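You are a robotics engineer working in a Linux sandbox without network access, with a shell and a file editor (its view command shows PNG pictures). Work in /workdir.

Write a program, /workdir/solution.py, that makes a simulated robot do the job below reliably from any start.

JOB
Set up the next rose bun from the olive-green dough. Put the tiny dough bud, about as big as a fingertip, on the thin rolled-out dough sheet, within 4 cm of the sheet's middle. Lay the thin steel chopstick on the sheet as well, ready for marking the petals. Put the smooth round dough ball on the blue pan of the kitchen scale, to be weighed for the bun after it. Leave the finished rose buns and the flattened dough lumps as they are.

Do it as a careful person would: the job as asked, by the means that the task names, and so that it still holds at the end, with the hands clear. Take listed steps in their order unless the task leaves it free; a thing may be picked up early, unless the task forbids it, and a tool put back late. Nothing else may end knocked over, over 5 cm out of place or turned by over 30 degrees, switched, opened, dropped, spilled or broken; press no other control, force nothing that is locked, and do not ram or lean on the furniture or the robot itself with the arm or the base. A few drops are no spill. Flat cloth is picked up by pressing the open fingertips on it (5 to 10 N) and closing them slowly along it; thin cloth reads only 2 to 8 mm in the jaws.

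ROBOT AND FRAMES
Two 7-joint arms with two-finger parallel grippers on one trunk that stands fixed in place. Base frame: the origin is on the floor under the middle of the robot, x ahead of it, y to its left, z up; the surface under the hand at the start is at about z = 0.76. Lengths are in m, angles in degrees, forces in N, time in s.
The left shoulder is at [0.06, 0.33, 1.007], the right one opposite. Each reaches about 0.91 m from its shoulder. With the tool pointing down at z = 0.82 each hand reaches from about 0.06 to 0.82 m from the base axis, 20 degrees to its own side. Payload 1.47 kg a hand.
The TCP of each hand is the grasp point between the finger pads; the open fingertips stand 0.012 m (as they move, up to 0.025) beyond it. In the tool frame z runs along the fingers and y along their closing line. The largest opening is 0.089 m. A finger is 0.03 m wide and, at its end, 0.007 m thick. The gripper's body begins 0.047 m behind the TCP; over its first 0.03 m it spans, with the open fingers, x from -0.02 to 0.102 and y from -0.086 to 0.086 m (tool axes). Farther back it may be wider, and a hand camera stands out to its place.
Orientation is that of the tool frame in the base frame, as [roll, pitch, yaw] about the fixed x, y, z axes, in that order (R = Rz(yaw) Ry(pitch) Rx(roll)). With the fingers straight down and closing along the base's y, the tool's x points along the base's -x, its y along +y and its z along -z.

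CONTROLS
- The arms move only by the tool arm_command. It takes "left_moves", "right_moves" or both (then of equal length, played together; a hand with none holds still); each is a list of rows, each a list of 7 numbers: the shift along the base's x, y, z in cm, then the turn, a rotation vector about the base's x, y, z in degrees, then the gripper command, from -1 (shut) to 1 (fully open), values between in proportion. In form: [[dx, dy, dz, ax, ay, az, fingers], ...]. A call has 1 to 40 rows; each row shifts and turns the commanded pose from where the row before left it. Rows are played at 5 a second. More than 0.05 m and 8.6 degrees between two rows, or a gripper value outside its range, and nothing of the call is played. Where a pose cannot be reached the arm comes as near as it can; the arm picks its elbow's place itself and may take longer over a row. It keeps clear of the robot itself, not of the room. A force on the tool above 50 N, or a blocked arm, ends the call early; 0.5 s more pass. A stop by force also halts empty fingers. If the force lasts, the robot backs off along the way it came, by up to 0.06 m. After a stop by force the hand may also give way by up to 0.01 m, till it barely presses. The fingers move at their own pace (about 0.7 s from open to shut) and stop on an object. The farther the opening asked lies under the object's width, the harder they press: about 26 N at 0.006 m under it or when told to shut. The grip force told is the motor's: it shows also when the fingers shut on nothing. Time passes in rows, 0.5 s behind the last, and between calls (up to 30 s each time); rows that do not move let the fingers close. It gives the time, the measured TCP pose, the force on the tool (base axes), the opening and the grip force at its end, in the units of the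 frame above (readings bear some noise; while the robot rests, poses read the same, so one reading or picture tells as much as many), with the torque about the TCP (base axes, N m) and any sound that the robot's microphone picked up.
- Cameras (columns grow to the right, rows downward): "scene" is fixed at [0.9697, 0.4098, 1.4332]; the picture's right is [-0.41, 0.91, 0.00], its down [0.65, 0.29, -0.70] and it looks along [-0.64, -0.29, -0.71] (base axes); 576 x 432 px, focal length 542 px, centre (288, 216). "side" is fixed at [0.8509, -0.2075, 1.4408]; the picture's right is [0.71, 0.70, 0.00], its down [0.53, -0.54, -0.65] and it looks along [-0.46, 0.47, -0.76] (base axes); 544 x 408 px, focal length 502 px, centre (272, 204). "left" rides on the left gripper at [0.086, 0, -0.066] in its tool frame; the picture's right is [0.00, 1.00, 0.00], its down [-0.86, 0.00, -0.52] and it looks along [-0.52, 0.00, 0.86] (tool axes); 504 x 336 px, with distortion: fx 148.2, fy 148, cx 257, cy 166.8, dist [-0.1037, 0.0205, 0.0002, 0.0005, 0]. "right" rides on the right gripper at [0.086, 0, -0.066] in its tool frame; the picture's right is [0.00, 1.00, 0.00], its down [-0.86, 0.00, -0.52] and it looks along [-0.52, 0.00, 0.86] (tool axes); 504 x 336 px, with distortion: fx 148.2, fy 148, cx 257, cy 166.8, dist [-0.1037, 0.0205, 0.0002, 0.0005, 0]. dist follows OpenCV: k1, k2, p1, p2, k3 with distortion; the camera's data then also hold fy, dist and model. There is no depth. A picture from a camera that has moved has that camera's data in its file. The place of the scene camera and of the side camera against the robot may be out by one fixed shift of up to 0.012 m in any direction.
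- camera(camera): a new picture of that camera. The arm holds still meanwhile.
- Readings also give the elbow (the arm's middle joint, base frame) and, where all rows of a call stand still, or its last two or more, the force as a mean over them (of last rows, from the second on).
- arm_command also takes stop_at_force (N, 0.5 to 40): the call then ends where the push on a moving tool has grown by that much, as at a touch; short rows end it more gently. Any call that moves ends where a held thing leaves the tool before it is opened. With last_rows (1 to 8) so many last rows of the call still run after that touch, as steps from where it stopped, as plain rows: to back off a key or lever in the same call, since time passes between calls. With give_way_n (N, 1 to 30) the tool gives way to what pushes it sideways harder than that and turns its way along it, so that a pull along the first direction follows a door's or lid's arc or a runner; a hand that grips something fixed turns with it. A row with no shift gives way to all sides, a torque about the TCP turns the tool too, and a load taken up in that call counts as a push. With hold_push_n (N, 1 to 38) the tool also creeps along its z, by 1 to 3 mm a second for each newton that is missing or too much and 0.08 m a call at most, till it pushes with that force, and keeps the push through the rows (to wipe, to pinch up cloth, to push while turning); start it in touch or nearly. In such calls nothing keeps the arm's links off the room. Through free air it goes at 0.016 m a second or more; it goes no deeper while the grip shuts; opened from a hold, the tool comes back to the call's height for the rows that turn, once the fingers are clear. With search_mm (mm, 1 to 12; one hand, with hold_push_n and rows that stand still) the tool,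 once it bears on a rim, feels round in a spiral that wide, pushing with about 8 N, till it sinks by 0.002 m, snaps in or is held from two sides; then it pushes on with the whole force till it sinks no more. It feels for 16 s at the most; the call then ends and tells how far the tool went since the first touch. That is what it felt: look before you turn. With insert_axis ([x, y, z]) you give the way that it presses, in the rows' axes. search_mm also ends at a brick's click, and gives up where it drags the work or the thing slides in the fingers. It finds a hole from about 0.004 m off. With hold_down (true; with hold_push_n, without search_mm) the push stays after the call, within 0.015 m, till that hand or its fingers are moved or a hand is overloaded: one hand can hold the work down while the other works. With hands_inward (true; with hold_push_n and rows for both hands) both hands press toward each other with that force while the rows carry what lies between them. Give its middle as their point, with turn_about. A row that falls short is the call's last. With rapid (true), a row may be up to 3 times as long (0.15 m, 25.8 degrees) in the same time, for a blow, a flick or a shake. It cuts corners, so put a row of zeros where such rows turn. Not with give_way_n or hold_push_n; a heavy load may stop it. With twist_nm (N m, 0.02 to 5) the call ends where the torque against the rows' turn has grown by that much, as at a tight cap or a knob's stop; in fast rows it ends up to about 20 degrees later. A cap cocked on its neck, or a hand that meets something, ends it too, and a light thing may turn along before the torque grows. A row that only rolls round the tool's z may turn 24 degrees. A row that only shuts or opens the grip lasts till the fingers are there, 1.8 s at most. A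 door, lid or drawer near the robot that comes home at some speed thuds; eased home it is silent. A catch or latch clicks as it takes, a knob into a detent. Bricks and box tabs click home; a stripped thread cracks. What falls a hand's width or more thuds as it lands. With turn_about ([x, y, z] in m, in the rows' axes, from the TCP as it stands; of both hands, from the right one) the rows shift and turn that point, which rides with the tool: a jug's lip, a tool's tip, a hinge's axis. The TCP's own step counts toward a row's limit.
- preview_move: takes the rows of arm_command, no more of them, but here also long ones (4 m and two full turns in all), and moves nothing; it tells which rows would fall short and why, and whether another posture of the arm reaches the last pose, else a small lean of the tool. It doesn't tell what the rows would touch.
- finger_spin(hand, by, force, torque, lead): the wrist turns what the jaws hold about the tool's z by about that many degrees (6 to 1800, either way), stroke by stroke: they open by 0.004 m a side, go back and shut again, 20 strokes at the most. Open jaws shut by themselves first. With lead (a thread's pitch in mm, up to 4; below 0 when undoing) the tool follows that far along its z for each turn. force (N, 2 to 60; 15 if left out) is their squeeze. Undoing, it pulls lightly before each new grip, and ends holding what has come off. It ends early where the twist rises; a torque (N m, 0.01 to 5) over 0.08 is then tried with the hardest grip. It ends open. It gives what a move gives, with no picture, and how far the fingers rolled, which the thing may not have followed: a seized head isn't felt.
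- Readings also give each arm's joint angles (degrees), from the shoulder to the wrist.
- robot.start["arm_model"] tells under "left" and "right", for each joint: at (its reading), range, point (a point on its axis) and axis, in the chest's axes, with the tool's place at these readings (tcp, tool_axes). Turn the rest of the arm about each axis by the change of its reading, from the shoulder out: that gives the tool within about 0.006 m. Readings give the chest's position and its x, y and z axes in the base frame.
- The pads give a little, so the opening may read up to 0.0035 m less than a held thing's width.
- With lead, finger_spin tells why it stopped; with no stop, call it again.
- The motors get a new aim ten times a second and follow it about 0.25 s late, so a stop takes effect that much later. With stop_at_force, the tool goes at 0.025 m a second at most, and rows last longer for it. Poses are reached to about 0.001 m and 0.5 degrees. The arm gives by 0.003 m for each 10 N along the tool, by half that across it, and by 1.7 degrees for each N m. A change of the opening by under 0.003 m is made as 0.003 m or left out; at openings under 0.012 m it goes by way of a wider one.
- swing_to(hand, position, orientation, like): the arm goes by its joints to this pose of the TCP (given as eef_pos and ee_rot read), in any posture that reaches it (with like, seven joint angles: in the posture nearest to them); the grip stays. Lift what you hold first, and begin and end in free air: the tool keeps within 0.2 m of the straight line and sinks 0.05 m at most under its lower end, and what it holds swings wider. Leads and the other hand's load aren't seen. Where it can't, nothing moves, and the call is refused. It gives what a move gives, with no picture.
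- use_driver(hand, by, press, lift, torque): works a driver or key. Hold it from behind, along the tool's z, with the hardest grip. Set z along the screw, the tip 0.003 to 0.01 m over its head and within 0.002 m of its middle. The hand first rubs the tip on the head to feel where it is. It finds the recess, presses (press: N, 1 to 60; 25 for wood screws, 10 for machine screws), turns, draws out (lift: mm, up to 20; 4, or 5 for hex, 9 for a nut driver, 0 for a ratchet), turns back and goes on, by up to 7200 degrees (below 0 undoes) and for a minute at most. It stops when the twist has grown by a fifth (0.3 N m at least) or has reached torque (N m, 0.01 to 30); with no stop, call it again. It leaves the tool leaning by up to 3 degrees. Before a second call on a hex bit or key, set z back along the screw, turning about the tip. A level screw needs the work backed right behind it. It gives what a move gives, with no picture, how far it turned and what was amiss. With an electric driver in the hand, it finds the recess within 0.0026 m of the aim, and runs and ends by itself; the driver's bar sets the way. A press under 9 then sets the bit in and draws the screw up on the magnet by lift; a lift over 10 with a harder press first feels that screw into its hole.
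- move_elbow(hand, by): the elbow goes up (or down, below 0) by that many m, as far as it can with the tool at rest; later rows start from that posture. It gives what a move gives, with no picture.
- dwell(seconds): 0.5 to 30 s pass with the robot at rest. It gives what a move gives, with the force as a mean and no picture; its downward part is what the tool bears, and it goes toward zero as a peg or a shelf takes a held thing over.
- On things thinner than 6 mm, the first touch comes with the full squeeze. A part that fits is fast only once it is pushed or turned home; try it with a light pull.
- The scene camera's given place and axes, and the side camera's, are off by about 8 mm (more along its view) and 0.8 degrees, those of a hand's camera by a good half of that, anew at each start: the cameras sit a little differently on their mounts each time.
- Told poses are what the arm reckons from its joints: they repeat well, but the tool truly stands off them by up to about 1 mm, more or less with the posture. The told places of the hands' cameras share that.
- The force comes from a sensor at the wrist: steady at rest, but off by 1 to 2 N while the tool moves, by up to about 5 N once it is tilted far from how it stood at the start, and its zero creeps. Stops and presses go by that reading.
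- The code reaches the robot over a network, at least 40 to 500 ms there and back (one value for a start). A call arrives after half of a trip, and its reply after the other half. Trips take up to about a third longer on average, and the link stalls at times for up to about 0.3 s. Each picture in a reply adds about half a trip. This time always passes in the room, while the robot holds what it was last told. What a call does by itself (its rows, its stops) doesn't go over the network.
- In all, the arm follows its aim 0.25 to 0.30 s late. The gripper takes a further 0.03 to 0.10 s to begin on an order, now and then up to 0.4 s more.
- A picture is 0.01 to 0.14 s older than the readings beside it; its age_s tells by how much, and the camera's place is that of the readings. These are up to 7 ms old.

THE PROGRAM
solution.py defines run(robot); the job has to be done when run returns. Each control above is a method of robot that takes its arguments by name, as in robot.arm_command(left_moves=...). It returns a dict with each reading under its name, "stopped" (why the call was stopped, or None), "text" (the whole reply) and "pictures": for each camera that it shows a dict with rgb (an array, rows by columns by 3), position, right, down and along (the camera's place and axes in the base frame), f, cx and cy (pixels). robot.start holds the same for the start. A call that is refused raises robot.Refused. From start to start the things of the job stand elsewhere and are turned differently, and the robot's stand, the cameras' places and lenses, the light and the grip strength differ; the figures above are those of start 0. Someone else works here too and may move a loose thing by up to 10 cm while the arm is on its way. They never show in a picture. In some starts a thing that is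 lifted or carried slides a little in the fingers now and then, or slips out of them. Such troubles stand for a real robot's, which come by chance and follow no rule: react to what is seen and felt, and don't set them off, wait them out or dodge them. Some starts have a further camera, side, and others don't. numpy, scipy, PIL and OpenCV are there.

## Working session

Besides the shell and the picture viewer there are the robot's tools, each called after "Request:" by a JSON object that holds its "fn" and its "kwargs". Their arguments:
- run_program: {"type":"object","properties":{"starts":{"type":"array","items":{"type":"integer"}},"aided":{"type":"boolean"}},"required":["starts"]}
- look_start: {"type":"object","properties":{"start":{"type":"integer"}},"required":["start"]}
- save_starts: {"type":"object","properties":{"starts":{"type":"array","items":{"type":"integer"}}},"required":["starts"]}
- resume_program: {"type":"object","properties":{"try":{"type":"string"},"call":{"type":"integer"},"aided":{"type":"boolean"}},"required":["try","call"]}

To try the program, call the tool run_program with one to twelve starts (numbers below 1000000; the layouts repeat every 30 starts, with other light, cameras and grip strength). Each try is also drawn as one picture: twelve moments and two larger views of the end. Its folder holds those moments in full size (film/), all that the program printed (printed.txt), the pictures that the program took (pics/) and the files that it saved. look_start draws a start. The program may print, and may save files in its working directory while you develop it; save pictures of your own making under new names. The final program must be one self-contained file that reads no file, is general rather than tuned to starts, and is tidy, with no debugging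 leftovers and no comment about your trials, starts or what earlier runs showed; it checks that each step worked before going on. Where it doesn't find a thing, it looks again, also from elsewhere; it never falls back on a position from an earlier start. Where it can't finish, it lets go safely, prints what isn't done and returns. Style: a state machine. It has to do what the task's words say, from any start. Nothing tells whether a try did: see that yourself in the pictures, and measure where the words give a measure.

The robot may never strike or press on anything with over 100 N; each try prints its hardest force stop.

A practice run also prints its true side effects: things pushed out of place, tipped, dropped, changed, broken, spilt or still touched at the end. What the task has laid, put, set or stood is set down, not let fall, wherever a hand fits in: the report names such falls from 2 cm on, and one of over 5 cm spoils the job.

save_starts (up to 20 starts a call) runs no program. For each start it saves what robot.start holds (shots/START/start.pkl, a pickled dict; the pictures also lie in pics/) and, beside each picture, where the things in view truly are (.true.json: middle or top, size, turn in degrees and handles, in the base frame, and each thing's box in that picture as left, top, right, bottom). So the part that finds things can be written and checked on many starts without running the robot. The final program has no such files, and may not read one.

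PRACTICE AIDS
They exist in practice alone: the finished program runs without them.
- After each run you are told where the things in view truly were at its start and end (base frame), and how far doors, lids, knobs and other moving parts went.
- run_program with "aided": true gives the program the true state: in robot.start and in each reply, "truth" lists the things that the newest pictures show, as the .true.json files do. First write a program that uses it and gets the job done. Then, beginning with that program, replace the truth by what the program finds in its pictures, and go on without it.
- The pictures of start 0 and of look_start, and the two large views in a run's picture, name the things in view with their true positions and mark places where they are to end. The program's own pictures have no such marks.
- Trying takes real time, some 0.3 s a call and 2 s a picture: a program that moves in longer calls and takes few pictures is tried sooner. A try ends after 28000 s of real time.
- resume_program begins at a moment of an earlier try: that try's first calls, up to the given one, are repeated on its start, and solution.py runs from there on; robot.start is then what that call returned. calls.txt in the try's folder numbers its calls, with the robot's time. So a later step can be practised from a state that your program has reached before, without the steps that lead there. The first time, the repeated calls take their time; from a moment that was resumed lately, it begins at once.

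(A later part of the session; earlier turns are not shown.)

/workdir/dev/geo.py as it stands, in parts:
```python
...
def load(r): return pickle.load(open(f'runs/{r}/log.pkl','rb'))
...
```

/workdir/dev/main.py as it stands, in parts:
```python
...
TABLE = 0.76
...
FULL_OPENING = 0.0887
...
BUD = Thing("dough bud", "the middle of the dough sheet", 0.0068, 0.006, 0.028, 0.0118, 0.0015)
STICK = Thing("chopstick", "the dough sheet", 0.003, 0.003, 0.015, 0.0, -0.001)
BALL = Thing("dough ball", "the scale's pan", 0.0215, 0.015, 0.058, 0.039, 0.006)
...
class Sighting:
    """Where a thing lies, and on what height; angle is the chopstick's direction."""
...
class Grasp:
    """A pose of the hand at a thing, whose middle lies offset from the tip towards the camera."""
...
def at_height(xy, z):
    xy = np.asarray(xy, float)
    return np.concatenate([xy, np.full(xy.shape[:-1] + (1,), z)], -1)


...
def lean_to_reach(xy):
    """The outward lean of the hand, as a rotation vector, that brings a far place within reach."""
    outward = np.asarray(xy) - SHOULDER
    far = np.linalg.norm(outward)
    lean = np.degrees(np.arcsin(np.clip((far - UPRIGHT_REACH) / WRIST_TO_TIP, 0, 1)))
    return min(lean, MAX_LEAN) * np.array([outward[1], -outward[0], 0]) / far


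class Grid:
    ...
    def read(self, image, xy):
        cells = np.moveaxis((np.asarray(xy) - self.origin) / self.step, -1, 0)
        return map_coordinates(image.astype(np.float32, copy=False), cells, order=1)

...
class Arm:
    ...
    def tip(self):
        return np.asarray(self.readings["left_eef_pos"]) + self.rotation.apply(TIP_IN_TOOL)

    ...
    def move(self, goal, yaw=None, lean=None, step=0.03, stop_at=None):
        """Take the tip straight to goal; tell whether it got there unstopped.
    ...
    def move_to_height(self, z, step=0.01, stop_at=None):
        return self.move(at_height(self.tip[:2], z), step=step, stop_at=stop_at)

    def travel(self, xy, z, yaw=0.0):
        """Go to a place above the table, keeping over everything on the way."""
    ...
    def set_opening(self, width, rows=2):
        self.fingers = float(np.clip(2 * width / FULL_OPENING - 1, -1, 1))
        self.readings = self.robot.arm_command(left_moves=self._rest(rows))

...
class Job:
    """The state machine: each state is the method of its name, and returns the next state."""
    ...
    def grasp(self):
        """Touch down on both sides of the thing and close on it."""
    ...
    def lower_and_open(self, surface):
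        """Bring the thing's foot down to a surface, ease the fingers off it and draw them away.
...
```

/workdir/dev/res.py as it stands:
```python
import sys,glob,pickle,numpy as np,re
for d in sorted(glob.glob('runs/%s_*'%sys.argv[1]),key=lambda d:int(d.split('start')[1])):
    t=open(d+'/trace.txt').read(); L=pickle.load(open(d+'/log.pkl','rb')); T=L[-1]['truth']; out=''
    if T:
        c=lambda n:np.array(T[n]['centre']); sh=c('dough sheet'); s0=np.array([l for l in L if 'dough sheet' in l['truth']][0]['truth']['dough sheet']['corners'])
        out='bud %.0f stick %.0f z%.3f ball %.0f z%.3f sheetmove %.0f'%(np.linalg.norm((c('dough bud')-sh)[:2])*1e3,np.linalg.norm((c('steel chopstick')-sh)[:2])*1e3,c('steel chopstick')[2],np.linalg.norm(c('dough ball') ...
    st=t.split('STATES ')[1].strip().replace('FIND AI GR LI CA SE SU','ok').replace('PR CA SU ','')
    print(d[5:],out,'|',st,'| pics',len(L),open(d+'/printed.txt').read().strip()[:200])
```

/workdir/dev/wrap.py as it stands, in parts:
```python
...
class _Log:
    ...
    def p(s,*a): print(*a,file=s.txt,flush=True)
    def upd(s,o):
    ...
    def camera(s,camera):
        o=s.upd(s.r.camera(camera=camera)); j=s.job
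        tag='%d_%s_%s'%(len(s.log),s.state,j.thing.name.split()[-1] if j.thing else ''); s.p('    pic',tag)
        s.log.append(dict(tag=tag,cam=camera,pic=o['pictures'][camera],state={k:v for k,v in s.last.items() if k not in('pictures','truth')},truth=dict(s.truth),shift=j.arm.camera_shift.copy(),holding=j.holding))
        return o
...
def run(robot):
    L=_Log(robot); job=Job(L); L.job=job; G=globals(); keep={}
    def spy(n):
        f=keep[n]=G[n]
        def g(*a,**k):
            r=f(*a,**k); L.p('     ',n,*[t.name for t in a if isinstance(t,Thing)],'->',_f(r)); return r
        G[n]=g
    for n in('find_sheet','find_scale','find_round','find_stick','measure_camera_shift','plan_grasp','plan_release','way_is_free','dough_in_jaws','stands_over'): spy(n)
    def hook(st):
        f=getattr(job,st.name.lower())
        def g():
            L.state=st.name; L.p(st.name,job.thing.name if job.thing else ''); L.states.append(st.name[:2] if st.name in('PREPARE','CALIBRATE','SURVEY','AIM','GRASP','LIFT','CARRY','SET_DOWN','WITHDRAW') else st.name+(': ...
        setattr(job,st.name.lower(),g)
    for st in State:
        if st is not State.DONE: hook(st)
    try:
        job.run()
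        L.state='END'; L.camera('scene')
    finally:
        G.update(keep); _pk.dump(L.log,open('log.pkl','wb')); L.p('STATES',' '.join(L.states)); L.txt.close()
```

Request:
{"fn": "run_program", "kwargs": {"starts": [106,107,108,109,110,111,112,113,114,115]}}

```text
start 106: the program ran to its end; ended at 144 s after 81 calls; force stops 0; side effects: none; picture: runs/010_start106/film.png
truly, at the start (base frame, m): dough bud middle [0.39, 0.13, 0.765]; dough sheet middle [0.481, 0.228, 0.761], its own corners [[0.432, 0.279, 0.761], [0.444, 0.169, 0.761], [0.549, 0.202, 0.761], [0.517, 0.291, 0.761]], 100% lying open; steel chopstick middle [0.632, 0.062, 0.763], turned -101.0 degrees; dough ball middle [0.59, 0.15, 0.774]; scale's pan top [0.497, 0.017, 0.795], turned -89.0 degrees; scale's ON key middle [0.409, -0.036, 0.781], slid to -0.0 (shut 0.0, open 0.002); scale's TARE key middle [0.407, -0.011, 0.781], slid to -0.0 (shut 0.0, open 0.002); kitchen scale middle [0.47, 0.013, 0.777], turned -90.0 degrees; fresh rose bun middle [0.465, 0.402, 0.77]; paper liner middle [0.461, 0.406, 0.76], its own corners [[0.432, 0.435, 0.76], [0.432, 0.377, 0.76], [0.49, 0.378, 0.76], [0.491, 0.436, 0.76]], 100% lying open; fresh rose bun middle [0.445, 0.474, 0.771]; fresh rose bun middle [0.54, 0.398, 0.771]; paper liner middle [0.448, 0.472, 0.76], its own corners [[0.418, 0.502, 0.76], [0.419, 0.444, 0.76], [0.477, 0.443, 0.76], [0.476, 0.501, 0.76]], 100% lying open; paper liner middle [0.543, 0.397, 0.76], its own corners [[0.513, 0.426, 0.76], [0.515, 0.368, 0.76], [0.572, 0.368, 0.761], [0.572, 0.425, 0.76]], 100% lying open; fresh rose bun middle [0.526, 0.472, 0.771]; paper liner middle [0.525, 0.468, 0.76], its own corners [[0.497, 0.497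, 0.76], [0.495, 0.438, 0.76], [0.554, 0.439, 0.76], [0.554, 0.497, 0.76]], 100% lying open
truly, at the end (base frame, m): dough bud middle [0.473, 0.246, 0.769]; dough sheet middle [0.481, 0.228, 0.761], its own corners [[0.432, 0.279, 0.761], [0.444, 0.169, 0.761], [0.549, 0.202, 0.761], [0.517, 0.291, 0.761]], 100% lying open; steel chopstick middle [0.479, 0.211, 0.765], turned -160.0 degrees; dough ball middle [0.496, 0.017, 0.809]; scale's pan top [0.497, 0.017, 0.795], turned -89.0 degrees; kitchen scale middle [0.47, 0.013, 0.777], turned -90.0 degrees; scale's TARE key middle [0.407, -0.011, 0.781], slid to -0.0 (shut 0.0, open 0.002); scale's ON key middle [0.409, -0.036, 0.781], slid to -0.0 (shut 0.0, open 0.002); fresh rose bun middle [0.623, 0.237, 0.772]; paper liner middle [0.623, 0.24, 0.76], its own corners [[0.593, 0.27, 0.76], [0.594, 0.211, 0.76], [0.652, 0.211, 0.76], [0.652, 0.269, 0.76]], 100% lying open; fresh rose bun middle [0.635, 0.323, 0.773]; fresh rose bun middle [0.465, 0.402, 0.77]; paper liner middle [0.631, 0.321, 0.76], its own corners [[0.601, 0.351, 0.76], [0.602, 0.292, 0.76], [0.66, 0.292, 0.76], [0.659, 0.35, 0.76]], 100% lying open; fresh rose bun middle [0.54, 0.398, 0.771]; paper liner middle [0.461, 0.406, 0.76], its own corners [[0.432, 0.435, 0.76], [0.432, 0.377, 0.76], [0.49, 0.378, 0.76], [0.491, 0.436, 0.76]], 100% lying open; dough piece middle [0.729, 0.167, 0.768]
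truly, parts that move: scale's ON key slides from 0 (shut) to 2 (open) mm: -0 at the start, -0 to -0 on the way, -0 at the end; scale's TARE key slides from 0 (shut) to 2 (open) mm: -0 at the start, -0 to -0 on the way, -0 at the end

start 107: the program ran to its end; ended at 162 s after 85 calls; force stops 0; side effects: none; picture: runs/010_start107/film.png
truly, at the start (base frame, m): dough bud middle [0.34, 0.08, 0.765]; dough sheet middle [0.431, 0.178, 0.761], its own corners [[0.382, 0.229, 0.761], [0.394, 0.119, 0.761], [0.499, 0.152, 0.761], [0.467, 0.241, 0.761]], 100% lying open; steel chopstick middle [0.586, 0.06, 0.763], turned 100.0 degrees; dough ball middle [0.54, 0.1, 0.774]; scale's pan top [0.447, -0.033, 0.795], turned -89.0 degrees; fresh rose bun middle [0.476, 0.422, 0.771]; fresh rose bun middle [0.49, 0.348, 0.771]; fresh rose bun middle [0.415, 0.352, 0.77]; fresh rose bun middle [0.395, 0.424, 0.771]; paper liner middle [0.475, 0.418, 0.76], its own corners [[0.447, 0.447, 0.76], [0.445, 0.388, 0.76], [0.504, 0.389, 0.76], [0.504, 0.447, 0.76]], 100% lying open; paper liner middle [0.411, 0.356, 0.76], its own corners [[0.382, 0.385, 0.76], [0.382, 0.327, 0.76], [0.44, 0.328, 0.76], [0.441, 0.386, 0.76]], 100% lying open; paper liner middle [0.493, 0.347, 0.76], its own corners [[0.463, 0.376, 0.76], [0.465, 0.318, 0.76], [0.522, 0.318, 0.761], [0.521, 0.375, 0.76]], 100% lying open; paper liner middle [0.398, 0.422, 0.76], its own corners [[0.368, 0.452, 0.76], [0.369, 0.394, 0.76], [0.427, 0.393, 0.76], [0.426, 0.451, 0.76]], 100% lying open; fresh rose bun middle [0.551, 0.349, 0.772]; fresh rose bun middle [0.558, 0.424, 0.771]; paper liner middle [0.551, 0.346, 0.76], its own corners [[0.522, 0.375, 0.76], [0.522, 0.317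, 0.76], [0.58, 0.317, 0.76], [0.58, 0.375, 0.76]], 100% lying open
truly, at the end (base frame, m): dough bud middle [0.423, 0.196, 0.768]; dough sheet middle [0.431, 0.178, 0.761], its own corners [[0.382, 0.229, 0.761], [0.394, 0.119, 0.761], [0.499, 0.152, 0.761], [0.467, 0.241, 0.761]], 100% lying open; steel chopstick middle [0.436, 0.163, 0.765], turned 70.0 degrees; dough ball middle [0.445, -0.033, 0.809]; scale's pan top [0.447, -0.033, 0.795], turned -89.0 degrees; kitchen scale middle [0.42, -0.037, 0.777], turned -90.0 degrees; scale's TARE key middle [0.357, -0.061, 0.781], slid to -0.0 (shut 0.0, open 0.002); scale's ON key middle [0.359, -0.086, 0.781], slid to -0.0 (shut 0.0, open 0.002); fresh rose bun middle [0.573, 0.187, 0.772]; paper liner middle [0.573, 0.19, 0.76], its own corners [[0.543, 0.22, 0.76], [0.544, 0.161, 0.76], [0.602, 0.161, 0.76], [0.602, 0.219, 0.76]], 100% lying open; fresh rose bun middle [0.585, 0.273, 0.773]; fresh rose bun middle [0.415, 0.352, 0.77]; paper liner middle [0.581, 0.271, 0.76], its own corners [[0.551, 0.301, 0.76], [0.552, 0.242, 0.76], [0.61, 0.242, 0.76], [0.609, 0.3, 0.76]], 100% lying open; fresh rose bun middle [0.49, 0.348, 0.771]; paper liner middle [0.411, 0.356, 0.76], its own corners [[0.382, 0.385, 0.76], [0.382, 0.327, 0.76], [0.44, 0.328, 0.76], [0.441, 0.386, 0.76]], 100% lying open; dough piece middle [0.679, 0.117, 0.768]
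truly, parts that move: scale's TARE key slides from 0 (shut) to 2 (open) mm: -0 at the start, -0 to -0 on the way, -0 at the end; scale's ON key slides from 0 (shut) to 2 (open) mm: -0 at the start, -0 to -0 on the way, -0 at the end

start 108: the program ran to its end; ended at 146 s after 85 calls; force stops 0; side effects: none; picture: runs/010_start108/film.png
truly, at the start (base frame, m): dough bud middle [0.34, 0.08, 0.765]; dough sheet middle [0.431, 0.179, 0.761], its own corners [[0.382, 0.229, 0.761], [0.394, 0.119, 0.761], [0.499, 0.152, 0.761], [0.467, 0.241, 0.761]], 100% lying open; steel chopstick middle [0.592, -0.003, 0.763], turned 91.0 degrees; dough ball middle [0.54, 0.1, 0.774]; scale's pan top [0.447, -0.032, 0.795], turned -88.0 degrees; kitchen scale middle [0.42, -0.037, 0.777], turned -90.0 degrees; scale's ON key middle [0.359, -0.086, 0.781], slid to -0.0 (shut 0.0, open 0.002); scale's TARE key middle [0.357, -0.061, 0.781], slid to -0.0 (shut 0.0, open 0.002); paper liner middle [0.697, -0.097, 0.764], its own corners [[0.66, -0.06, 0.764], [0.661, -0.134, 0.764], [0.733, -0.133, 0.764], [0.733, -0.061, 0.764]], 100% lying open; jar lid middle [0.702, -0.1, 0.775], turned -90.0 degrees; paper liner middle [0.699, -0.1, 0.764], its own corners [[0.66, -0.061, 0.764], [0.659, -0.14, 0.764], [0.739, -0.139, 0.764], [0.738, -0.061, 0.764]], 100% lying open; paper liner middle [0.705, -0.1, 0.765], its own corners [[0.676, -0.071, 0.765], [0.676, -0.129, 0.765], [0.735, -0.13, 0.765], [0.735, -0.07, 0.765]], 100% lying open; paper liner middle [0.711, -0.102, 0.765], its own corners [[0.682, -0.073, 0.765], [0.682, -0.131, 0.765], [0.74, -0.13, 0.765], [0.741, -0.072, 0.765]], 100% lying open; fresh rose bun middle [0.414, 0.352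, 0.77]; dough piece middle [0.687, 0.042, 0.769]; paper liner middle [0.411, 0.356, 0.76], its own corners [[0.382, 0.385, 0.76], [0.381, 0.327, 0.76], [0.44, 0.328, 0.76], [0.44, 0.386, 0.76]], 100% lying open
truly, at the end (base frame, m): dough bud middle [0.422, 0.169, 0.769]; dough sheet middle [0.431, 0.179, 0.761], its own corners [[0.382, 0.229, 0.761], [0.394, 0.119, 0.761], [0.499, 0.152, 0.761], [0.467, 0.241, 0.761]], 100% lying open; steel chopstick middle [0.444, 0.196, 0.765], turned 135.0 degrees; dough ball middle [0.445, -0.033, 0.809]; scale's pan top [0.447, -0.032, 0.795], turned -88.0 degrees; kitchen scale middle [0.42, -0.037, 0.777], turned -90.0 degrees; scale's TARE key middle [0.357, -0.061, 0.781], slid to -0.0 (shut 0.0, open 0.002); scale's ON key middle [0.359, -0.086, 0.781], slid to -0.0 (shut 0.0, open 0.002); fresh rose bun middle [0.573, 0.187, 0.772]; paper liner middle [0.573, 0.19, 0.76], its own corners [[0.543, 0.22, 0.76], [0.544, 0.161, 0.76], [0.602, 0.161, 0.76], [0.602, 0.219, 0.76]], 100% lying open; fresh rose bun middle [0.585, 0.273, 0.773]; fresh rose bun middle [0.414, 0.352, 0.77]; paper liner middle [0.581, 0.272, 0.76], its own corners [[0.551, 0.301, 0.76], [0.552, 0.242, 0.76], [0.61, 0.242, 0.76], [0.609, 0.3, 0.76]], 100% lying open; fresh rose bun middle [0.49, 0.348, 0.771]; paper liner middle [0.411, 0.356, 0.76], its own corners [[0.382, 0.385, 0.76], [0.381, 0.327, 0.76], [0.44, 0.328, 0.76], [0.44, 0.386, 0.76]], 100% lying open; dough piece middle [0.679, 0.117, 0.768]
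truly, parts that move: scale's ON key slides from 0 (shut) to 2 (open) mm: -0 at the start, -0 to -0 on the way, -0 at the end; scale's TARE key slides from 0 (shut) to 2 (open) mm: -0 at the start, -0 to -0 on the way, -0 at the end

start 109: the program ran to its end; ended at 150 s after 85 calls; force stops 0; side effects: none; picture: runs/010_start109/film.png
truly, at the start (base frame, m): dough bud middle [0.34, 0.08, 0.765]; dough sheet middle [0.431, 0.179, 0.761], its own corners [[0.382, 0.229, 0.761], [0.394, 0.119, 0.761], [0.499, 0.152, 0.761], [0.467, 0.241, 0.761]], 100% lying open; steel chopstick middle [0.602, 0.007, 0.763], turned -86.0 degrees; dough ball middle [0.54, 0.1, 0.774]; scale's pan top [0.447, -0.032, 0.795], turned -88.0 degrees; fresh rose bun middle [0.551, 0.349, 0.772]; fresh rose bun middle [0.558, 0.424, 0.771]; fresh rose bun middle [0.49, 0.348, 0.771]; paper liner middle [0.551, 0.346, 0.76], its own corners [[0.522, 0.375, 0.76], [0.522, 0.317, 0.76], [0.58, 0.317, 0.76], [0.58, 0.375, 0.76]], 100% lying open; paper liner middle [0.556, 0.416, 0.76], its own corners [[0.527, 0.445, 0.76], [0.527, 0.387, 0.76], [0.585, 0.387, 0.76], [0.585, 0.445, 0.76]], 100% lying open; fresh rose bun middle [0.476, 0.422, 0.771]; fresh rose bun middle [0.631, 0.419, 0.771]; paper liner middle [0.493, 0.347, 0.76], its own corners [[0.463, 0.376, 0.76], [0.465, 0.318, 0.76], [0.522, 0.318, 0.761], [0.521, 0.375, 0.76]], 100% lying open; fresh rose bun middle [0.585, 0.273, 0.773]; paper liner middle [0.475, 0.418, 0.76], its own corners [[0.447, 0.447, 0.76], [0.445, 0.388, 0.76], [0.504, 0.39, 0.76], [0.504, 0.447, 0.76]], 100% lying open; paper liner middle [0.633, 0.413, 0.76], its own corners [[0.604, 0.442, 0.76], [0.605, 0.384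, 0.76], [0.663, 0.384, 0.76], [0.662, 0.442, 0.76]], 100% lying open
truly, at the end (base frame, m): dough bud middle [0.425, 0.193, 0.769]; dough sheet middle [0.431, 0.179, 0.761], its own corners [[0.382, 0.229, 0.761], [0.394, 0.119, 0.761], [0.499, 0.152, 0.761], [0.467, 0.241, 0.761]], 100% lying open; steel chopstick middle [0.431, 0.155, 0.765], turned 6.0 degrees; dough ball middle [0.445, -0.034, 0.809]; scale's pan top [0.447, -0.033, 0.795], turned -89.0 degrees; kitchen scale middle [0.42, -0.037, 0.777], turned -90.0 degrees; scale's TARE key middle [0.357, -0.061, 0.781], slid to -0.0 (shut 0.0, open 0.002); scale's ON key middle [0.359, -0.086, 0.781], slid to -0.0 (shut 0.0, open 0.002); fresh rose bun middle [0.573, 0.187, 0.772]; paper liner middle [0.573, 0.19, 0.76], its own corners [[0.543, 0.22, 0.76], [0.544, 0.161, 0.76], [0.602, 0.161, 0.76], [0.602, 0.219, 0.76]], 100% lying open; fresh rose bun middle [0.585, 0.273, 0.773]; fresh rose bun middle [0.414, 0.352, 0.77]; paper liner middle [0.581, 0.272, 0.76], its own corners [[0.551, 0.301, 0.76], [0.552, 0.242, 0.76], [0.61, 0.242, 0.76], [0.609, 0.3, 0.76]], 100% lying open; fresh rose bun middle [0.49, 0.348, 0.771]; paper liner middle [0.411, 0.356, 0.76], its own corners [[0.382, 0.385, 0.76], [0.381, 0.327, 0.76], [0.44, 0.328, 0.76], [0.44, 0.386, 0.76]], 100% lying open; dough crumb middle [0.577, -0.114, 0.762], turned -90.0 degrees
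truly, parts that move: scale's TARE key slides from 0 (shut) to 2 (open) mm: -0 at the start, -0 to -0 on the way, -0 at the end; scale's ON key slides from 0 (shut) to 2 (open) mm: -0 at the start, -0 to -0 on the way, -0 at the end

start 110: the program ran to its end; ended at 142 s after 81 calls; force stops 0; side effects: none; picture: runs/010_start110/film.png
truly, at the start (base frame, m): dough bud middle [0.39, 0.08, 0.765]; dough sheet middle [0.481, 0.178, 0.761], its own corners [[0.432, 0.229, 0.761], [0.444, 0.119, 0.761], [0.549, 0.152, 0.761], [0.517, 0.241, 0.761]], 100% lying open; steel chopstick middle [0.593, -0.01, 0.763], turned 90.0 degrees; dough ball middle [0.59, 0.1, 0.774]; scale's pan top [0.497, -0.033, 0.795], turned -89.0 degrees; scale's ON key middle [0.409, -0.086, 0.781], slid to -0.0 (shut 0.0, open 0.002); scale's TARE key middle [0.407, -0.061, 0.781], slid to -0.0 (shut 0.0, open 0.002); fresh rose bun middle [0.445, 0.424, 0.771]; fresh rose bun middle [0.465, 0.352, 0.77]; kitchen scale middle [0.47, -0.037, 0.777], turned -90.0 degrees; paper liner middle [0.461, 0.356, 0.76], its own corners [[0.432, 0.385, 0.76], [0.432, 0.327, 0.76], [0.49, 0.328, 0.76], [0.491, 0.386, 0.76]], 100% lying open; paper liner middle [0.448, 0.422, 0.76], its own corners [[0.418, 0.452, 0.76], [0.419, 0.394, 0.76], [0.477, 0.393, 0.76], [0.476, 0.451, 0.76]], 100% lying open; fresh rose bun middle [0.526, 0.422, 0.771]; fresh rose bun middle [0.54, 0.348, 0.771]; paper liner middle [0.525, 0.418, 0.76], its own corners [[0.497, 0.447, 0.76], [0.495, 0.388, 0.76], [0.554, 0.389, 0.76], [0.554, 0.447, 0.76]], 100% lying open; paper liner middle [0.543, 0.347, 0.76], its own corners [[0.513, 0.376, 0.76], [0.515, 0.318, 0.76], [0.572,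 0.318, 0.761], [0.571, 0.375, 0.76]], 100% lying open
truly, at the end (base frame, m): dough bud middle [0.473, 0.168, 0.768]; dough sheet middle [0.481, 0.178, 0.761], its own corners [[0.432, 0.229, 0.761], [0.444, 0.119, 0.761], [0.549, 0.152, 0.761], [0.517, 0.241, 0.761]], 100% lying open; steel chopstick middle [0.484, 0.186, 0.765], turned 151.0 degrees; dough ball middle [0.496, -0.035, 0.809]; scale's pan top [0.497, -0.033, 0.795], turned -89.0 degrees; kitchen scale middle [0.47, -0.037, 0.777], turned -90.0 degrees; scale's TARE key middle [0.407, -0.061, 0.781], slid to -0.0 (shut 0.0, open 0.002); scale's ON key middle [0.409, -0.086, 0.781], slid to -0.0 (shut 0.0, open 0.002); fresh rose bun middle [0.623, 0.187, 0.772]; paper liner middle [0.623, 0.19, 0.76], its own corners [[0.593, 0.22, 0.76], [0.594, 0.161, 0.76], [0.652, 0.161, 0.76], [0.652, 0.219, 0.76]], 100% lying open; fresh rose bun middle [0.635, 0.273, 0.773]; fresh rose bun middle [0.465, 0.352, 0.77]; paper liner middle [0.631, 0.271, 0.76], its own corners [[0.601, 0.301, 0.76], [0.602, 0.242, 0.76], [0.66, 0.242, 0.76], [0.659, 0.3, 0.76]], 100% lying open; fresh rose bun middle [0.54, 0.348, 0.771]; paper liner middle [0.461, 0.356, 0.76], its own corners [[0.432, 0.385, 0.76], [0.432, 0.327, 0.76], [0.49, 0.328, 0.76], [0.491, 0.386, 0.76]], 100% lying open; dough piece middle [0.729, 0.117, 0.768]
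truly, parts that move: scale's ON key slides from 0 (shut) to 2 (open) mm: -0 at the start, -0 to -0 on the way, -0 at the end; scale's TARE key slides from 0 (shut) to 2 (open) mm: -0 at the start, -0 to -0 on the way, -0 at the end

start 111: the program ran to its end; ended at 142 s after 81 calls; force stops 0; side effects: none; picture: runs/010_start111/film.png
truly, at the start (base frame, m): dough bud middle [0.39, 0.13, 0.765]; dough sheet middle [0.481, 0.228, 0.761], its own corners [[0.432, 0.279, 0.761], [0.444, 0.169, 0.761], [0.549, 0.202, 0.761], [0.517, 0.291, 0.761]], 100% lying open; steel chopstick middle [0.614, 0.036, 0.763], turned -92.0 degrees; dough ball middle [0.59, 0.15, 0.774]; scale's pan top [0.497, 0.017, 0.795], turned -89.0 degrees; scale's ON key middle [0.409, -0.036, 0.781], slid to -0.0 (shut 0.0, open 0.002); scale's TARE key middle [0.407, -0.011, 0.781], slid to -0.0 (shut 0.0, open 0.002); kitchen scale middle [0.47, 0.013, 0.777], turned -90.0 degrees; fresh rose bun middle [0.465, 0.402, 0.77]; dough crumb middle [0.627, -0.064, 0.762], turned -90.0 degrees; paper liner middle [0.461, 0.406, 0.76], its own corners [[0.432, 0.435, 0.76], [0.432, 0.377, 0.76], [0.49, 0.378, 0.76], [0.491, 0.436, 0.76]], 100% lying open; fresh rose bun middle [0.54, 0.398, 0.771]; fresh rose bun middle [0.445, 0.474, 0.771]; paper liner middle [0.543, 0.397, 0.76], its own corners [[0.513, 0.426, 0.76], [0.515, 0.368, 0.76], [0.572, 0.368, 0.761], [0.572, 0.425, 0.76]], 100% lying open; paper liner middle [0.448, 0.472, 0.76], its own corners [[0.418, 0.502, 0.76], [0.419, 0.444, 0.76], [0.477, 0.443, 0.76], [0.476, 0.501, 0.76]], 100% lying open; fresh rose bun middle [0.526, 0.472, 0.771]
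truly, at the end (base frame, m): dough bud middle [0.471, 0.243, 0.769]; dough sheet middle [0.481, 0.228, 0.761], its own corners [[0.432, 0.279, 0.761], [0.444, 0.169, 0.761], [0.549, 0.202, 0.761], [0.517, 0.291, 0.761]], 100% lying open; steel chopstick middle [0.485, 0.211, 0.765], turned -152.0 degrees; dough ball middle [0.497, 0.018, 0.809]; scale's pan top [0.497, 0.017, 0.795], turned -89.0 degrees; kitchen scale middle [0.47, 0.013, 0.777], turned -90.0 degrees; scale's TARE key middle [0.407, -0.011, 0.781], slid to -0.0 (shut 0.0, open 0.002); scale's ON key middle [0.409, -0.036, 0.781], slid to -0.0 (shut 0.0, open 0.002); fresh rose bun middle [0.623, 0.237, 0.772]; paper liner middle [0.623, 0.24, 0.76], its own corners [[0.593, 0.27, 0.76], [0.594, 0.211, 0.76], [0.652, 0.211, 0.76], [0.652, 0.269, 0.76]], 100% lying open; fresh rose bun middle [0.635, 0.323, 0.773]; fresh rose bun middle [0.465, 0.402, 0.77]; paper liner middle [0.631, 0.321, 0.76], its own corners [[0.601, 0.351, 0.76], [0.602, 0.292, 0.76], [0.66, 0.292, 0.76], [0.659, 0.35, 0.76]], 100% lying open; fresh rose bun middle [0.54, 0.398, 0.771]; paper liner middle [0.461, 0.406, 0.76], its own corners [[0.432, 0.435, 0.76], [0.432, 0.377, 0.76], [0.49, 0.378, 0.76], [0.491, 0.436, 0.76]], 100% lying open; dough piece middle [0.729, 0.167, 0.768]
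truly, parts that move: scale's ON key slides from 0 (shut) to 2 (open) mm: -0 at the start, -0 to -0 on the way, -0 at the end; scale's TARE key slides from 0 (shut) to 2 (open) mm: -0 at the start, -0 to -0 on the way, -0 at the end

start 112: the program ran to its end; ended at 152 s after 81 calls; force stops 0; side effects: none; picture: runs/010_start112/film.png
truly, at the start (base frame, m): dough bud middle [0.39, 0.08, 0.765]; dough sheet middle [0.481, 0.179, 0.761], its own corners [[0.432, 0.229, 0.761], [0.444, 0.119, 0.761], [0.549, 0.152, 0.761], [0.517, 0.241, 0.761]], 100% lying open; steel chopstick middle [0.631, -0.004, 0.763], turned 99.0 degrees; dough ball middle [0.59, 0.1, 0.774]; scale's pan top [0.497, -0.032, 0.795], turned -88.0 degrees; scale's ON key middle [0.409, -0.086, 0.781], slid to -0.0 (shut 0.0, open 0.002); scale's TARE key middle [0.407, -0.061, 0.781], slid to -0.0 (shut 0.0, open 0.002); fresh rose bun middle [0.54, 0.348, 0.771]; kitchen scale middle [0.47, -0.037, 0.777], turned -90.0 degrees; fresh rose bun middle [0.601, 0.349, 0.772]; paper liner middle [0.543, 0.347, 0.76], its own corners [[0.513, 0.376, 0.76], [0.515, 0.318, 0.76], [0.572, 0.318, 0.761], [0.571, 0.375, 0.76]], 100% lying open; fresh rose bun middle [0.464, 0.352, 0.77]; paper liner middle [0.601, 0.346, 0.76], its own corners [[0.572, 0.375, 0.76], [0.572, 0.317, 0.76], [0.63, 0.317, 0.76], [0.63, 0.375, 0.76]], 100% lying open; fresh rose bun middle [0.526, 0.422, 0.771]; fresh rose bun middle [0.635, 0.273, 0.773]; paper liner middle [0.461, 0.356, 0.76], its own corners [[0.432, 0.385, 0.76], [0.431, 0.327, 0.76], [0.49, 0.328, 0.76], [0.49, 0.386, 0.76]], 100% lying open
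truly, at the end (base frame, m): dough bud middle [0.472, 0.195, 0.769]; dough sheet middle [0.481, 0.179, 0.761], its own corners [[0.432, 0.229, 0.761], [0.444, 0.119, 0.761], [0.549, 0.152, 0.761], [0.517, 0.241, 0.761]], 100% lying open; steel chopstick middle [0.493, 0.165, 0.765], turned 39.0 degrees; dough ball middle [0.497, -0.033, 0.809]; scale's pan top [0.497, -0.033, 0.795], turned -89.0 degrees; kitchen scale middle [0.47, -0.037, 0.777], turned -90.0 degrees; scale's TARE key middle [0.407, -0.061, 0.781], slid to -0.0 (shut 0.0, open 0.002); scale's ON key middle [0.409, -0.086, 0.781], slid to -0.0 (shut 0.0, open 0.002); fresh rose bun middle [0.623, 0.187, 0.772]; paper liner middle [0.623, 0.19, 0.76], its own corners [[0.593, 0.22, 0.76], [0.594, 0.161, 0.76], [0.652, 0.161, 0.76], [0.652, 0.219, 0.76]], 100% lying open; fresh rose bun middle [0.635, 0.273, 0.773]; fresh rose bun middle [0.464, 0.352, 0.77]; paper liner middle [0.631, 0.272, 0.76], its own corners [[0.601, 0.301, 0.76], [0.602, 0.242, 0.76], [0.66, 0.242, 0.76], [0.659, 0.3, 0.76]], 100% lying open; fresh rose bun middle [0.54, 0.348, 0.771]; paper liner middle [0.461, 0.356, 0.76], its own corners [[0.432, 0.385, 0.76], [0.431, 0.327, 0.76], [0.49, 0.328, 0.76], [0.49, 0.386, 0.76]], 100% lying open; dough piece middle [0.729, 0.117, 0.768]
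truly, parts that move: scale's ON key slides from 0 (shut) to 2 (open) mm: -0 at the start, -0 to -0 on the way, -0 at the end; scale's TARE key slides from 0 (shut) to 2 (open) mm: -0 at the start, -0 to -0 on the way, -0 at the end

start 113: the program ran to its end; ended at 142 s after 85 calls; force stops 0; side effects: none; picture: runs/010_start113/film.png
truly, at the start (base frame, m): dough bud middle [0.44, 0.08, 0.765]; dough sheet middle [0.531, 0.178, 0.761], its own corners [[0.482, 0.229, 0.761], [0.494, 0.119, 0.761], [0.599, 0.152, 0.761], [0.567, 0.241, 0.761]], 100% lying open; steel chopstick middle [0.689, 0.052, 0.763], turned 78.0 degrees; dough ball middle [0.64, 0.1, 0.774]; scale's pan top [0.547, -0.033, 0.795], turned -89.0 degrees; scale's TARE key middle [0.457, -0.061, 0.781], slid to -0.0 (shut 0.0, open 0.002); scale's ON key middle [0.459, -0.086, 0.781], slid to -0.0 (shut 0.0, open 0.002); kitchen scale middle [0.52, -0.037, 0.777], turned -90.0 degrees; fresh rose bun middle [0.515, 0.352, 0.77]; paper liner middle [0.511, 0.356, 0.76], its own corners [[0.482, 0.385, 0.76], [0.482, 0.327, 0.76], [0.54, 0.328, 0.76], [0.541, 0.386, 0.76]], 100% lying open; fresh rose bun middle [0.495, 0.424, 0.771]; fresh rose bun middle [0.59, 0.348, 0.771]; paper liner middle [0.498, 0.422, 0.76], its own corners [[0.468, 0.452, 0.76], [0.469, 0.394, 0.76], [0.527, 0.393, 0.76], [0.526, 0.451, 0.76]], 100% lying open; paper liner middle [0.593, 0.347, 0.76], its own corners [[0.563, 0.376, 0.76], [0.565, 0.318, 0.76], [0.622, 0.318, 0.761], [0.621, 0.375, 0.76]], 100% lying open; fresh rose bun middle [0.576, 0.422, 0.771]; paper liner middle [0.575, 0.418, 0.76], its own corners [[0.547, 0.447, 0.76], [0.545, 0.388, 0.76], [0.604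, 0.389, 0.76], [0.604, 0.447, 0.76]], 100% lying open
truly, at the end (base frame, m): dough bud middle [0.524, 0.197, 0.769]; dough sheet middle [0.531, 0.178, 0.761], its own corners [[0.482, 0.229, 0.761], [0.494, 0.119, 0.761], [0.599, 0.152, 0.761], [0.567, 0.241, 0.761]], 100% lying open; steel chopstick middle [0.542, 0.159, 0.765], turned 78.0 degrees; dough ball middle [0.545, -0.032, 0.809]; scale's pan top [0.547, -0.033, 0.795], turned -89.0 degrees; kitchen scale middle [0.52, -0.037, 0.777], turned -90.0 degrees; scale's TARE key middle [0.457, -0.061, 0.781], slid to -0.0 (shut 0.0, open 0.002); scale's ON key middle [0.459, -0.086, 0.781], slid to -0.0 (shut 0.0, open 0.002); fresh rose bun middle [0.673, 0.187, 0.772]; paper liner middle [0.673, 0.19, 0.76], its own corners [[0.643, 0.22, 0.76], [0.644, 0.161, 0.76], [0.702, 0.161, 0.76], [0.702, 0.219, 0.76]], 100% lying open; fresh rose bun middle [0.685, 0.273, 0.773]; fresh rose bun middle [0.515, 0.352, 0.77]; paper liner middle [0.681, 0.271, 0.76], its own corners [[0.651, 0.301, 0.76], [0.652, 0.242, 0.76], [0.71, 0.242, 0.76], [0.709, 0.3, 0.76]], 100% lying open; fresh rose bun middle [0.59, 0.348, 0.771]; paper liner middle [0.511, 0.356, 0.76], its own corners [[0.482, 0.385, 0.76], [0.482, 0.327, 0.76], [0.54, 0.328, 0.76], [0.541, 0.386, 0.76]], 100% lying open; paper liner middle [0.593, 0.347, 0.76], its own corners [[0.563, 0.376, 0.76], [0.565, 0.318, 0.76], [0.622, 0.318, 0.761], [0.621, 0.375, 0.76]], 100% lying open
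truly, parts that move: scale's TARE key slides from 0 (shut) to 2 (open) mm: -0 at the start, -0 to -0 on the way, -0 at the end; scale's ON key slides from 0 (shut) to 2 (open) mm: -0 at the start, -0 to -0 on the way, -0 at the end

start 114: the program ran to its end; ended at 150 s after 85 calls; force stops 0; side effects: none; picture: runs/010_start114/film.png
truly, at the start (base frame, m): dough bud middle [0.44, 0.08, 0.765]; dough sheet middle [0.531, 0.178, 0.761], its own corners [[0.482, 0.229, 0.761], [0.494, 0.119, 0.761], [0.599, 0.152, 0.761], [0.567, 0.241, 0.761]], 100% lying open; steel chopstick middle [0.693, 0.045, 0.763], turned 101.0 degrees; dough ball middle [0.64, 0.1, 0.774]; scale's pan top [0.547, -0.033, 0.795], turned -89.0 degrees; scale's TARE key middle [0.457, -0.061, 0.781], slid to -0.0 (shut 0.0, open 0.002); scale's ON key middle [0.459, -0.086, 0.781], slid to -0.0 (shut 0.0, open 0.002); kitchen scale middle [0.52, -0.037, 0.777], turned -90.0 degrees; fresh rose bun middle [0.515, 0.352, 0.77]; fresh rose bun middle [0.495, 0.424, 0.771]; paper liner middle [0.511, 0.356, 0.76], its own corners [[0.482, 0.385, 0.76], [0.482, 0.327, 0.76], [0.54, 0.328, 0.76], [0.541, 0.386, 0.76]], 100% lying open; paper liner middle [0.498, 0.422, 0.76], its own corners [[0.468, 0.452, 0.76], [0.469, 0.394, 0.76], [0.527, 0.393, 0.76], [0.526, 0.451, 0.76]], 100% lying open; fresh rose bun middle [0.59, 0.348, 0.771]; fresh rose bun middle [0.576, 0.422, 0.771]; proved rose bun middle [0.329, 0.576, 0.791]; paper liner middle [0.575, 0.418, 0.76], its own corners [[0.547, 0.447, 0.76], [0.545, 0.388, 0.76], [0.604, 0.389, 0.76], [0.604, 0.447, 0.76]], 100% lying open
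truly, at the end (base frame, m): dough bud middle [0.52, 0.161, 0.769]; dough sheet middle [0.531, 0.178, 0.761], its own corners [[0.482, 0.229, 0.761], [0.494, 0.119, 0.761], [0.599, 0.152, 0.761], [0.567, 0.241, 0.761]], 100% lying open; steel chopstick middle [0.531, 0.188, 0.765], turned 116.0 degrees; dough ball middle [0.546, -0.035, 0.809]; scale's pan top [0.547, -0.033, 0.795], turned -89.0 degrees; kitchen scale middle [0.52, -0.037, 0.777], turned -90.0 degrees; scale's TARE key middle [0.457, -0.061, 0.781], slid to -0.0 (shut 0.0, open 0.002); scale's ON key middle [0.459, -0.086, 0.781], slid to -0.0 (shut 0.0, open 0.002); fresh rose bun middle [0.673, 0.187, 0.772]; paper liner middle [0.673, 0.19, 0.76], its own corners [[0.643, 0.22, 0.76], [0.644, 0.161, 0.76], [0.702, 0.161, 0.76], [0.702, 0.219, 0.76]], 100% lying open; fresh rose bun middle [0.685, 0.273, 0.773]; paper liner middle [0.681, 0.271, 0.76], its own corners [[0.651, 0.301, 0.76], [0.652, 0.242, 0.76], [0.71, 0.242, 0.76], [0.709, 0.3, 0.76]], 100% lying open; fresh rose bun middle [0.515, 0.352, 0.77]; fresh rose bun middle [0.59, 0.348, 0.771]; paper liner middle [0.511, 0.356, 0.76], its own corners [[0.482, 0.385, 0.76], [0.482, 0.327, 0.76], [0.54, 0.328, 0.76], [0.541, 0.386, 0.76]], 100% lying open; dough piece middle [0.779, 0.117, 0.768]
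truly, parts that move: scale's TARE key slides from 0 (shut) to 2 (open) mm: -0 at the start, -0 to -0 on the way, -0 at the end; scale's ON key slides from 0 (shut) to 2 (open) mm: -0 at the start, -0 to -0 on the way, -0 at the end

start 115: the program ran to its end; ended at 141 s after 81 calls; force stops 0; side effects: none; picture: runs/010_start115/film.png
truly, at the start (base frame, m): dough bud middle [0.34, 0.08, 0.765]; dough sheet middle [0.431, 0.178, 0.761], its own corners [[0.382, 0.229, 0.761], [0.394, 0.119, 0.761], [0.499, 0.152, 0.761], [0.467, 0.241, 0.761]], 100% lying open; steel chopstick middle [0.58, -0.002, 0.763], turned -100.0 degrees; dough ball middle [0.54, 0.1, 0.774]; scale's pan top [0.447, -0.033, 0.795], turned -89.0 degrees; kitchen scale middle [0.42, -0.037, 0.777], turned -90.0 degrees; scale's TARE key middle [0.357, -0.061, 0.781], slid to -0.0 (shut 0.0, open 0.002); scale's ON key middle [0.359, -0.086, 0.781], slid to -0.0 (shut 0.0, open 0.002); fresh rose bun middle [0.415, 0.352, 0.77]; fresh rose bun middle [0.49, 0.348, 0.771]; paper liner middle [0.411, 0.356, 0.76], its own corners [[0.382, 0.385, 0.76], [0.382, 0.327, 0.76], [0.44, 0.328, 0.76], [0.441, 0.386, 0.76]], 100% lying open; fresh rose bun middle [0.395, 0.424, 0.771]; fresh rose bun middle [0.476, 0.422, 0.771]; paper liner middle [0.493, 0.347, 0.76], its own corners [[0.463, 0.376, 0.76], [0.465, 0.318, 0.76], [0.522, 0.318, 0.761], [0.521, 0.375, 0.76]], 100% lying open; paper liner middle [0.398, 0.422, 0.76], its own corners [[0.368, 0.452, 0.76], [0.369, 0.394, 0.76], [0.427, 0.393, 0.76], [0.426, 0.451, 0.76]], 100% lying open; paper liner middle [0.475, 0.418, 0.76], its own corners [[0.447, 0.447, 0.76], [0.445, 0.388, 0.76], [0.504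, 0.389, 0.76], [0.504, 0.447, 0.76]], 100% lying open
truly, at the end (base frame, m): dough bud middle [0.421, 0.167, 0.769]; dough sheet middle [0.431, 0.178, 0.761], its own corners [[0.382, 0.229, 0.761], [0.394, 0.119, 0.761], [0.499, 0.152, 0.761], [0.467, 0.241, 0.761]], 100% lying open; steel chopstick middle [0.448, 0.191, 0.765], turned -99.0 degrees; dough ball middle [0.445, -0.036, 0.809]; scale's pan top [0.447, -0.033, 0.795], turned -89.0 degrees; kitchen scale middle [0.42, -0.037, 0.777], turned -90.0 degrees; scale's TARE key middle [0.357, -0.061, 0.781], slid to -0.0 (shut 0.0, open 0.002); scale's ON key middle [0.359, -0.086, 0.781], slid to -0.0 (shut 0.0, open 0.002); fresh rose bun middle [0.573, 0.187, 0.772]; paper liner middle [0.573, 0.19, 0.76], its own corners [[0.543, 0.22, 0.76], [0.544, 0.161, 0.76], [0.602, 0.161, 0.76], [0.602, 0.219, 0.76]], 100% lying open; fresh rose bun middle [0.585, 0.273, 0.773]; paper liner middle [0.581, 0.271, 0.76], its own corners [[0.551, 0.301, 0.76], [0.552, 0.242, 0.76], [0.61, 0.242, 0.76], [0.609, 0.3, 0.76]], 100% lying open; fresh rose bun middle [0.415, 0.352, 0.77]; fresh rose bun middle [0.49, 0.348, 0.771]; dough crumb middle [0.577, -0.114, 0.762], turned -90.0 degrees; paper liner middle [0.411, 0.356, 0.76], its own corners [[0.382, 0.385, 0.76], [0.382, 0.327, 0.76], [0.44, 0.328, 0.76], [0.441, 0.386, 0.76]], 100% lying open
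truly, parts that move: scale's TARE key slides from 0 (shut) to 2 (open) mm: -0 at the start, -0 to -0 on the way, -0 at the end; scale's ON key slides from 0 (shut) to 2 (open) mm: -0 at the start, -0 to -0 on the way, -0 at the end
```

```bash
cd /workdir && python dev/res.py 010 && cat > dev/inject.py <<'E'

# ======== development fault emulation (not part of the final program)
_SCEN=__SCEN__
_T={'bud':BUD,'stick':STICK,'ball':BALL}; _TN={BUD:'dough bud',STICK:'steel chopstick',BALL:'dough ball'}
def _faults(L,job):
    todo=list(_SCEN.get(tuple(np.round(L.start['left_eef_pos'],3).tolist()),[])); L.p('FAULTS',todo); print('faults',todo)
    plain=L.arm_command
    def take(kind,state):
        for f in todo:
            if f[0]==kind and job.thing is _T[f[1]] and f[2]==state: todo.remove(f); return f
    def arm_command(**k):
        rows=k.get('left_moves')
        if rows and job.holding and L.state in('CARRY','LIFT') and (L.state=='LIFT' or 'stop_at_force' in k):
            f=take('slip',L.state)
            if f:
                n=max(1,int((len(rows)-2)*f[3])); g=rows[0][6]; L.p('   FAULT',f)
                o=plain(**{**k,'left_moves':rows[:n]}); w=(o['left_opening']+0.014)/FULL_OPENING*2-1
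                plain(left_moves=[[0]*6+[w]]*4); plain(left_moves=[[0]*6+[g]]*2); L.upd(L.r.camera(camera='scene'))
                return plain(**{**k,'left_moves':rows[n:]})
        return plain(**k)
    L.arm_command=arm_command
    def before(state):
        f=take('move',state) if job.thing else None
        g=take('push',state) if job.thing else None
        if not f and not g: return
        L.p('   FAULT',f or g); keep=L.state; L.state='MOVER'; tip,yaw,fing=job.arm.tip,job.arm.yaw,job.arm.fingers
        j=Job(L); j.sheet,j.scale=job.sheet,job.scale; a=j.arm; a.readings=job.arm.readings; a.fingers=fing
        if f:
            th=_T[f[4]] if len(f)>4 else job.thing; t=L.truth[_TN[th]]; xy=np.array(t['centre'][:2]); y=t['yaw']%180 if th is STICK else 0.
            if y>104: y-=180
            j.thing=th; j.sightings[th]=Sighting(xy,TABLE,1,y); j.pick=Grasp(xy,y); a.set_opening(th.opening); a.travel(xy,TABLE+0.055,y); j.grasp()
            a.move_to_height(TABLE+0.06); a.move(at_height(xy+f[3][:2],TABLE+0.06),y+(f[3][2] if len(f[3])>2 else 0)); j.lower_and_open(TABLE)
        else:
            xy=np.array(L.truth["scale's pan"]['top'][:2]); d=np.array(g[3]); u=d/np.linalg.norm(d); s=xy-u*g[4]
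            a.set_opening(0.0); a.travel(s,TABLE+0.06,0.); a.move_to_height(TABLE+0.008); a.move(at_height(s+d,TABLE+0.008),step=0.005); a.move(at_height(s+d-u*0.01,TABLE+0.008))
        a.move_to_height(TABLE+0.12); a.fingers=fing; a.move(at_height(tip[:2],max(tip[2],TABLE+0.12)),yaw,lean_to_reach(tip[:2])); a.move(tip); job.arm.readings=a.readings; L.state=keep
        L.upd(L.r.camera(camera='scene')); L.p('   FAULT END')
    L.before=before
E
python - <<'E'
s=open('/workdir/dev/wrap.py').read()
if '_faults' not in s:
    s=s.replace("L.state=st.name; L.p(","L.before(st.name); L.state=st.name; L.p(")
    s=s.replace("L.job=job; G=globals()","L.job=job; L.before=lambda s:None; G=globals(); G.get('_faults',lambda *a:0)(L,job)")
    s=s.replace("G=globals(); G.get('_faults',lambda *a:0)(L,job); keep={}","G=globals(); G.get('_faults',lambda *a:0)(L,job); keep={}")
    open('/workdir/dev/wrap.py','w').write(s)
E
cat > dev/fbuild.py <<'E'
import sys,pickle,numpy as np
sc=eval(sys.argv[1]); d={}
for k,v in sc.items():
    s=pickle.load(open('/workdir/shots/%d/start.pkl'%k,'rb')); d[tuple(np.round(s['left_eef_pos'],3).tolist())]=v
assert len(d)==len(sc)
R=lambda p:open('/workdir/dev/'+p).read()
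open('/workdir/solution.py','w').write(R('main.py')+R('wrap.py')+R('inject.py').replace('__SCEN__',repr(d)))
print(list(sc))
E
python dev/fbuild.py "{0:[('slip','bud','CARRY',0.4),('slip','stick','CARRY',0.3),('slip','ball','CARRY',0.3)], 2:[('slip','bud','LIFT',1.0),('slip','stick','CARRY',0.55),('slip','ball','CARRY',0.5)], 14:[('slip','bud','CARRY',0.6),('slip','stick','CARRY',0.5),('slip','ball','CARRY',0.65)], 4:[('move','bud','AIM',(0.0,0.09)),('move','stick','AIM',(0.03,0.0,20)),('move','ball','GRASP',(0.04,-0.08))]}"; python -c "import solution"; rm -rf __pycache__
```

```text
010_start106  | ok ok ok WI | pics 19 
010_start107  | ok ok ok WI | pics 21 
010_start108  | ok ok ok WI | pics 21 
010_start109  | ok ok ok WI | pics 21 
010_start110  | ok ok ok WI | pics 19 
010_start111  | ok ok ok WI | pics 19 
010_start112  | ok ok ok WI | pics 19 
010_start113  | ok ok ok WI | pics 21 
010_start114  | ok ok ok WI | pics 21 
010_start115  | ok ok ok WI | pics 19 
[0, 2, 14, 4]
```

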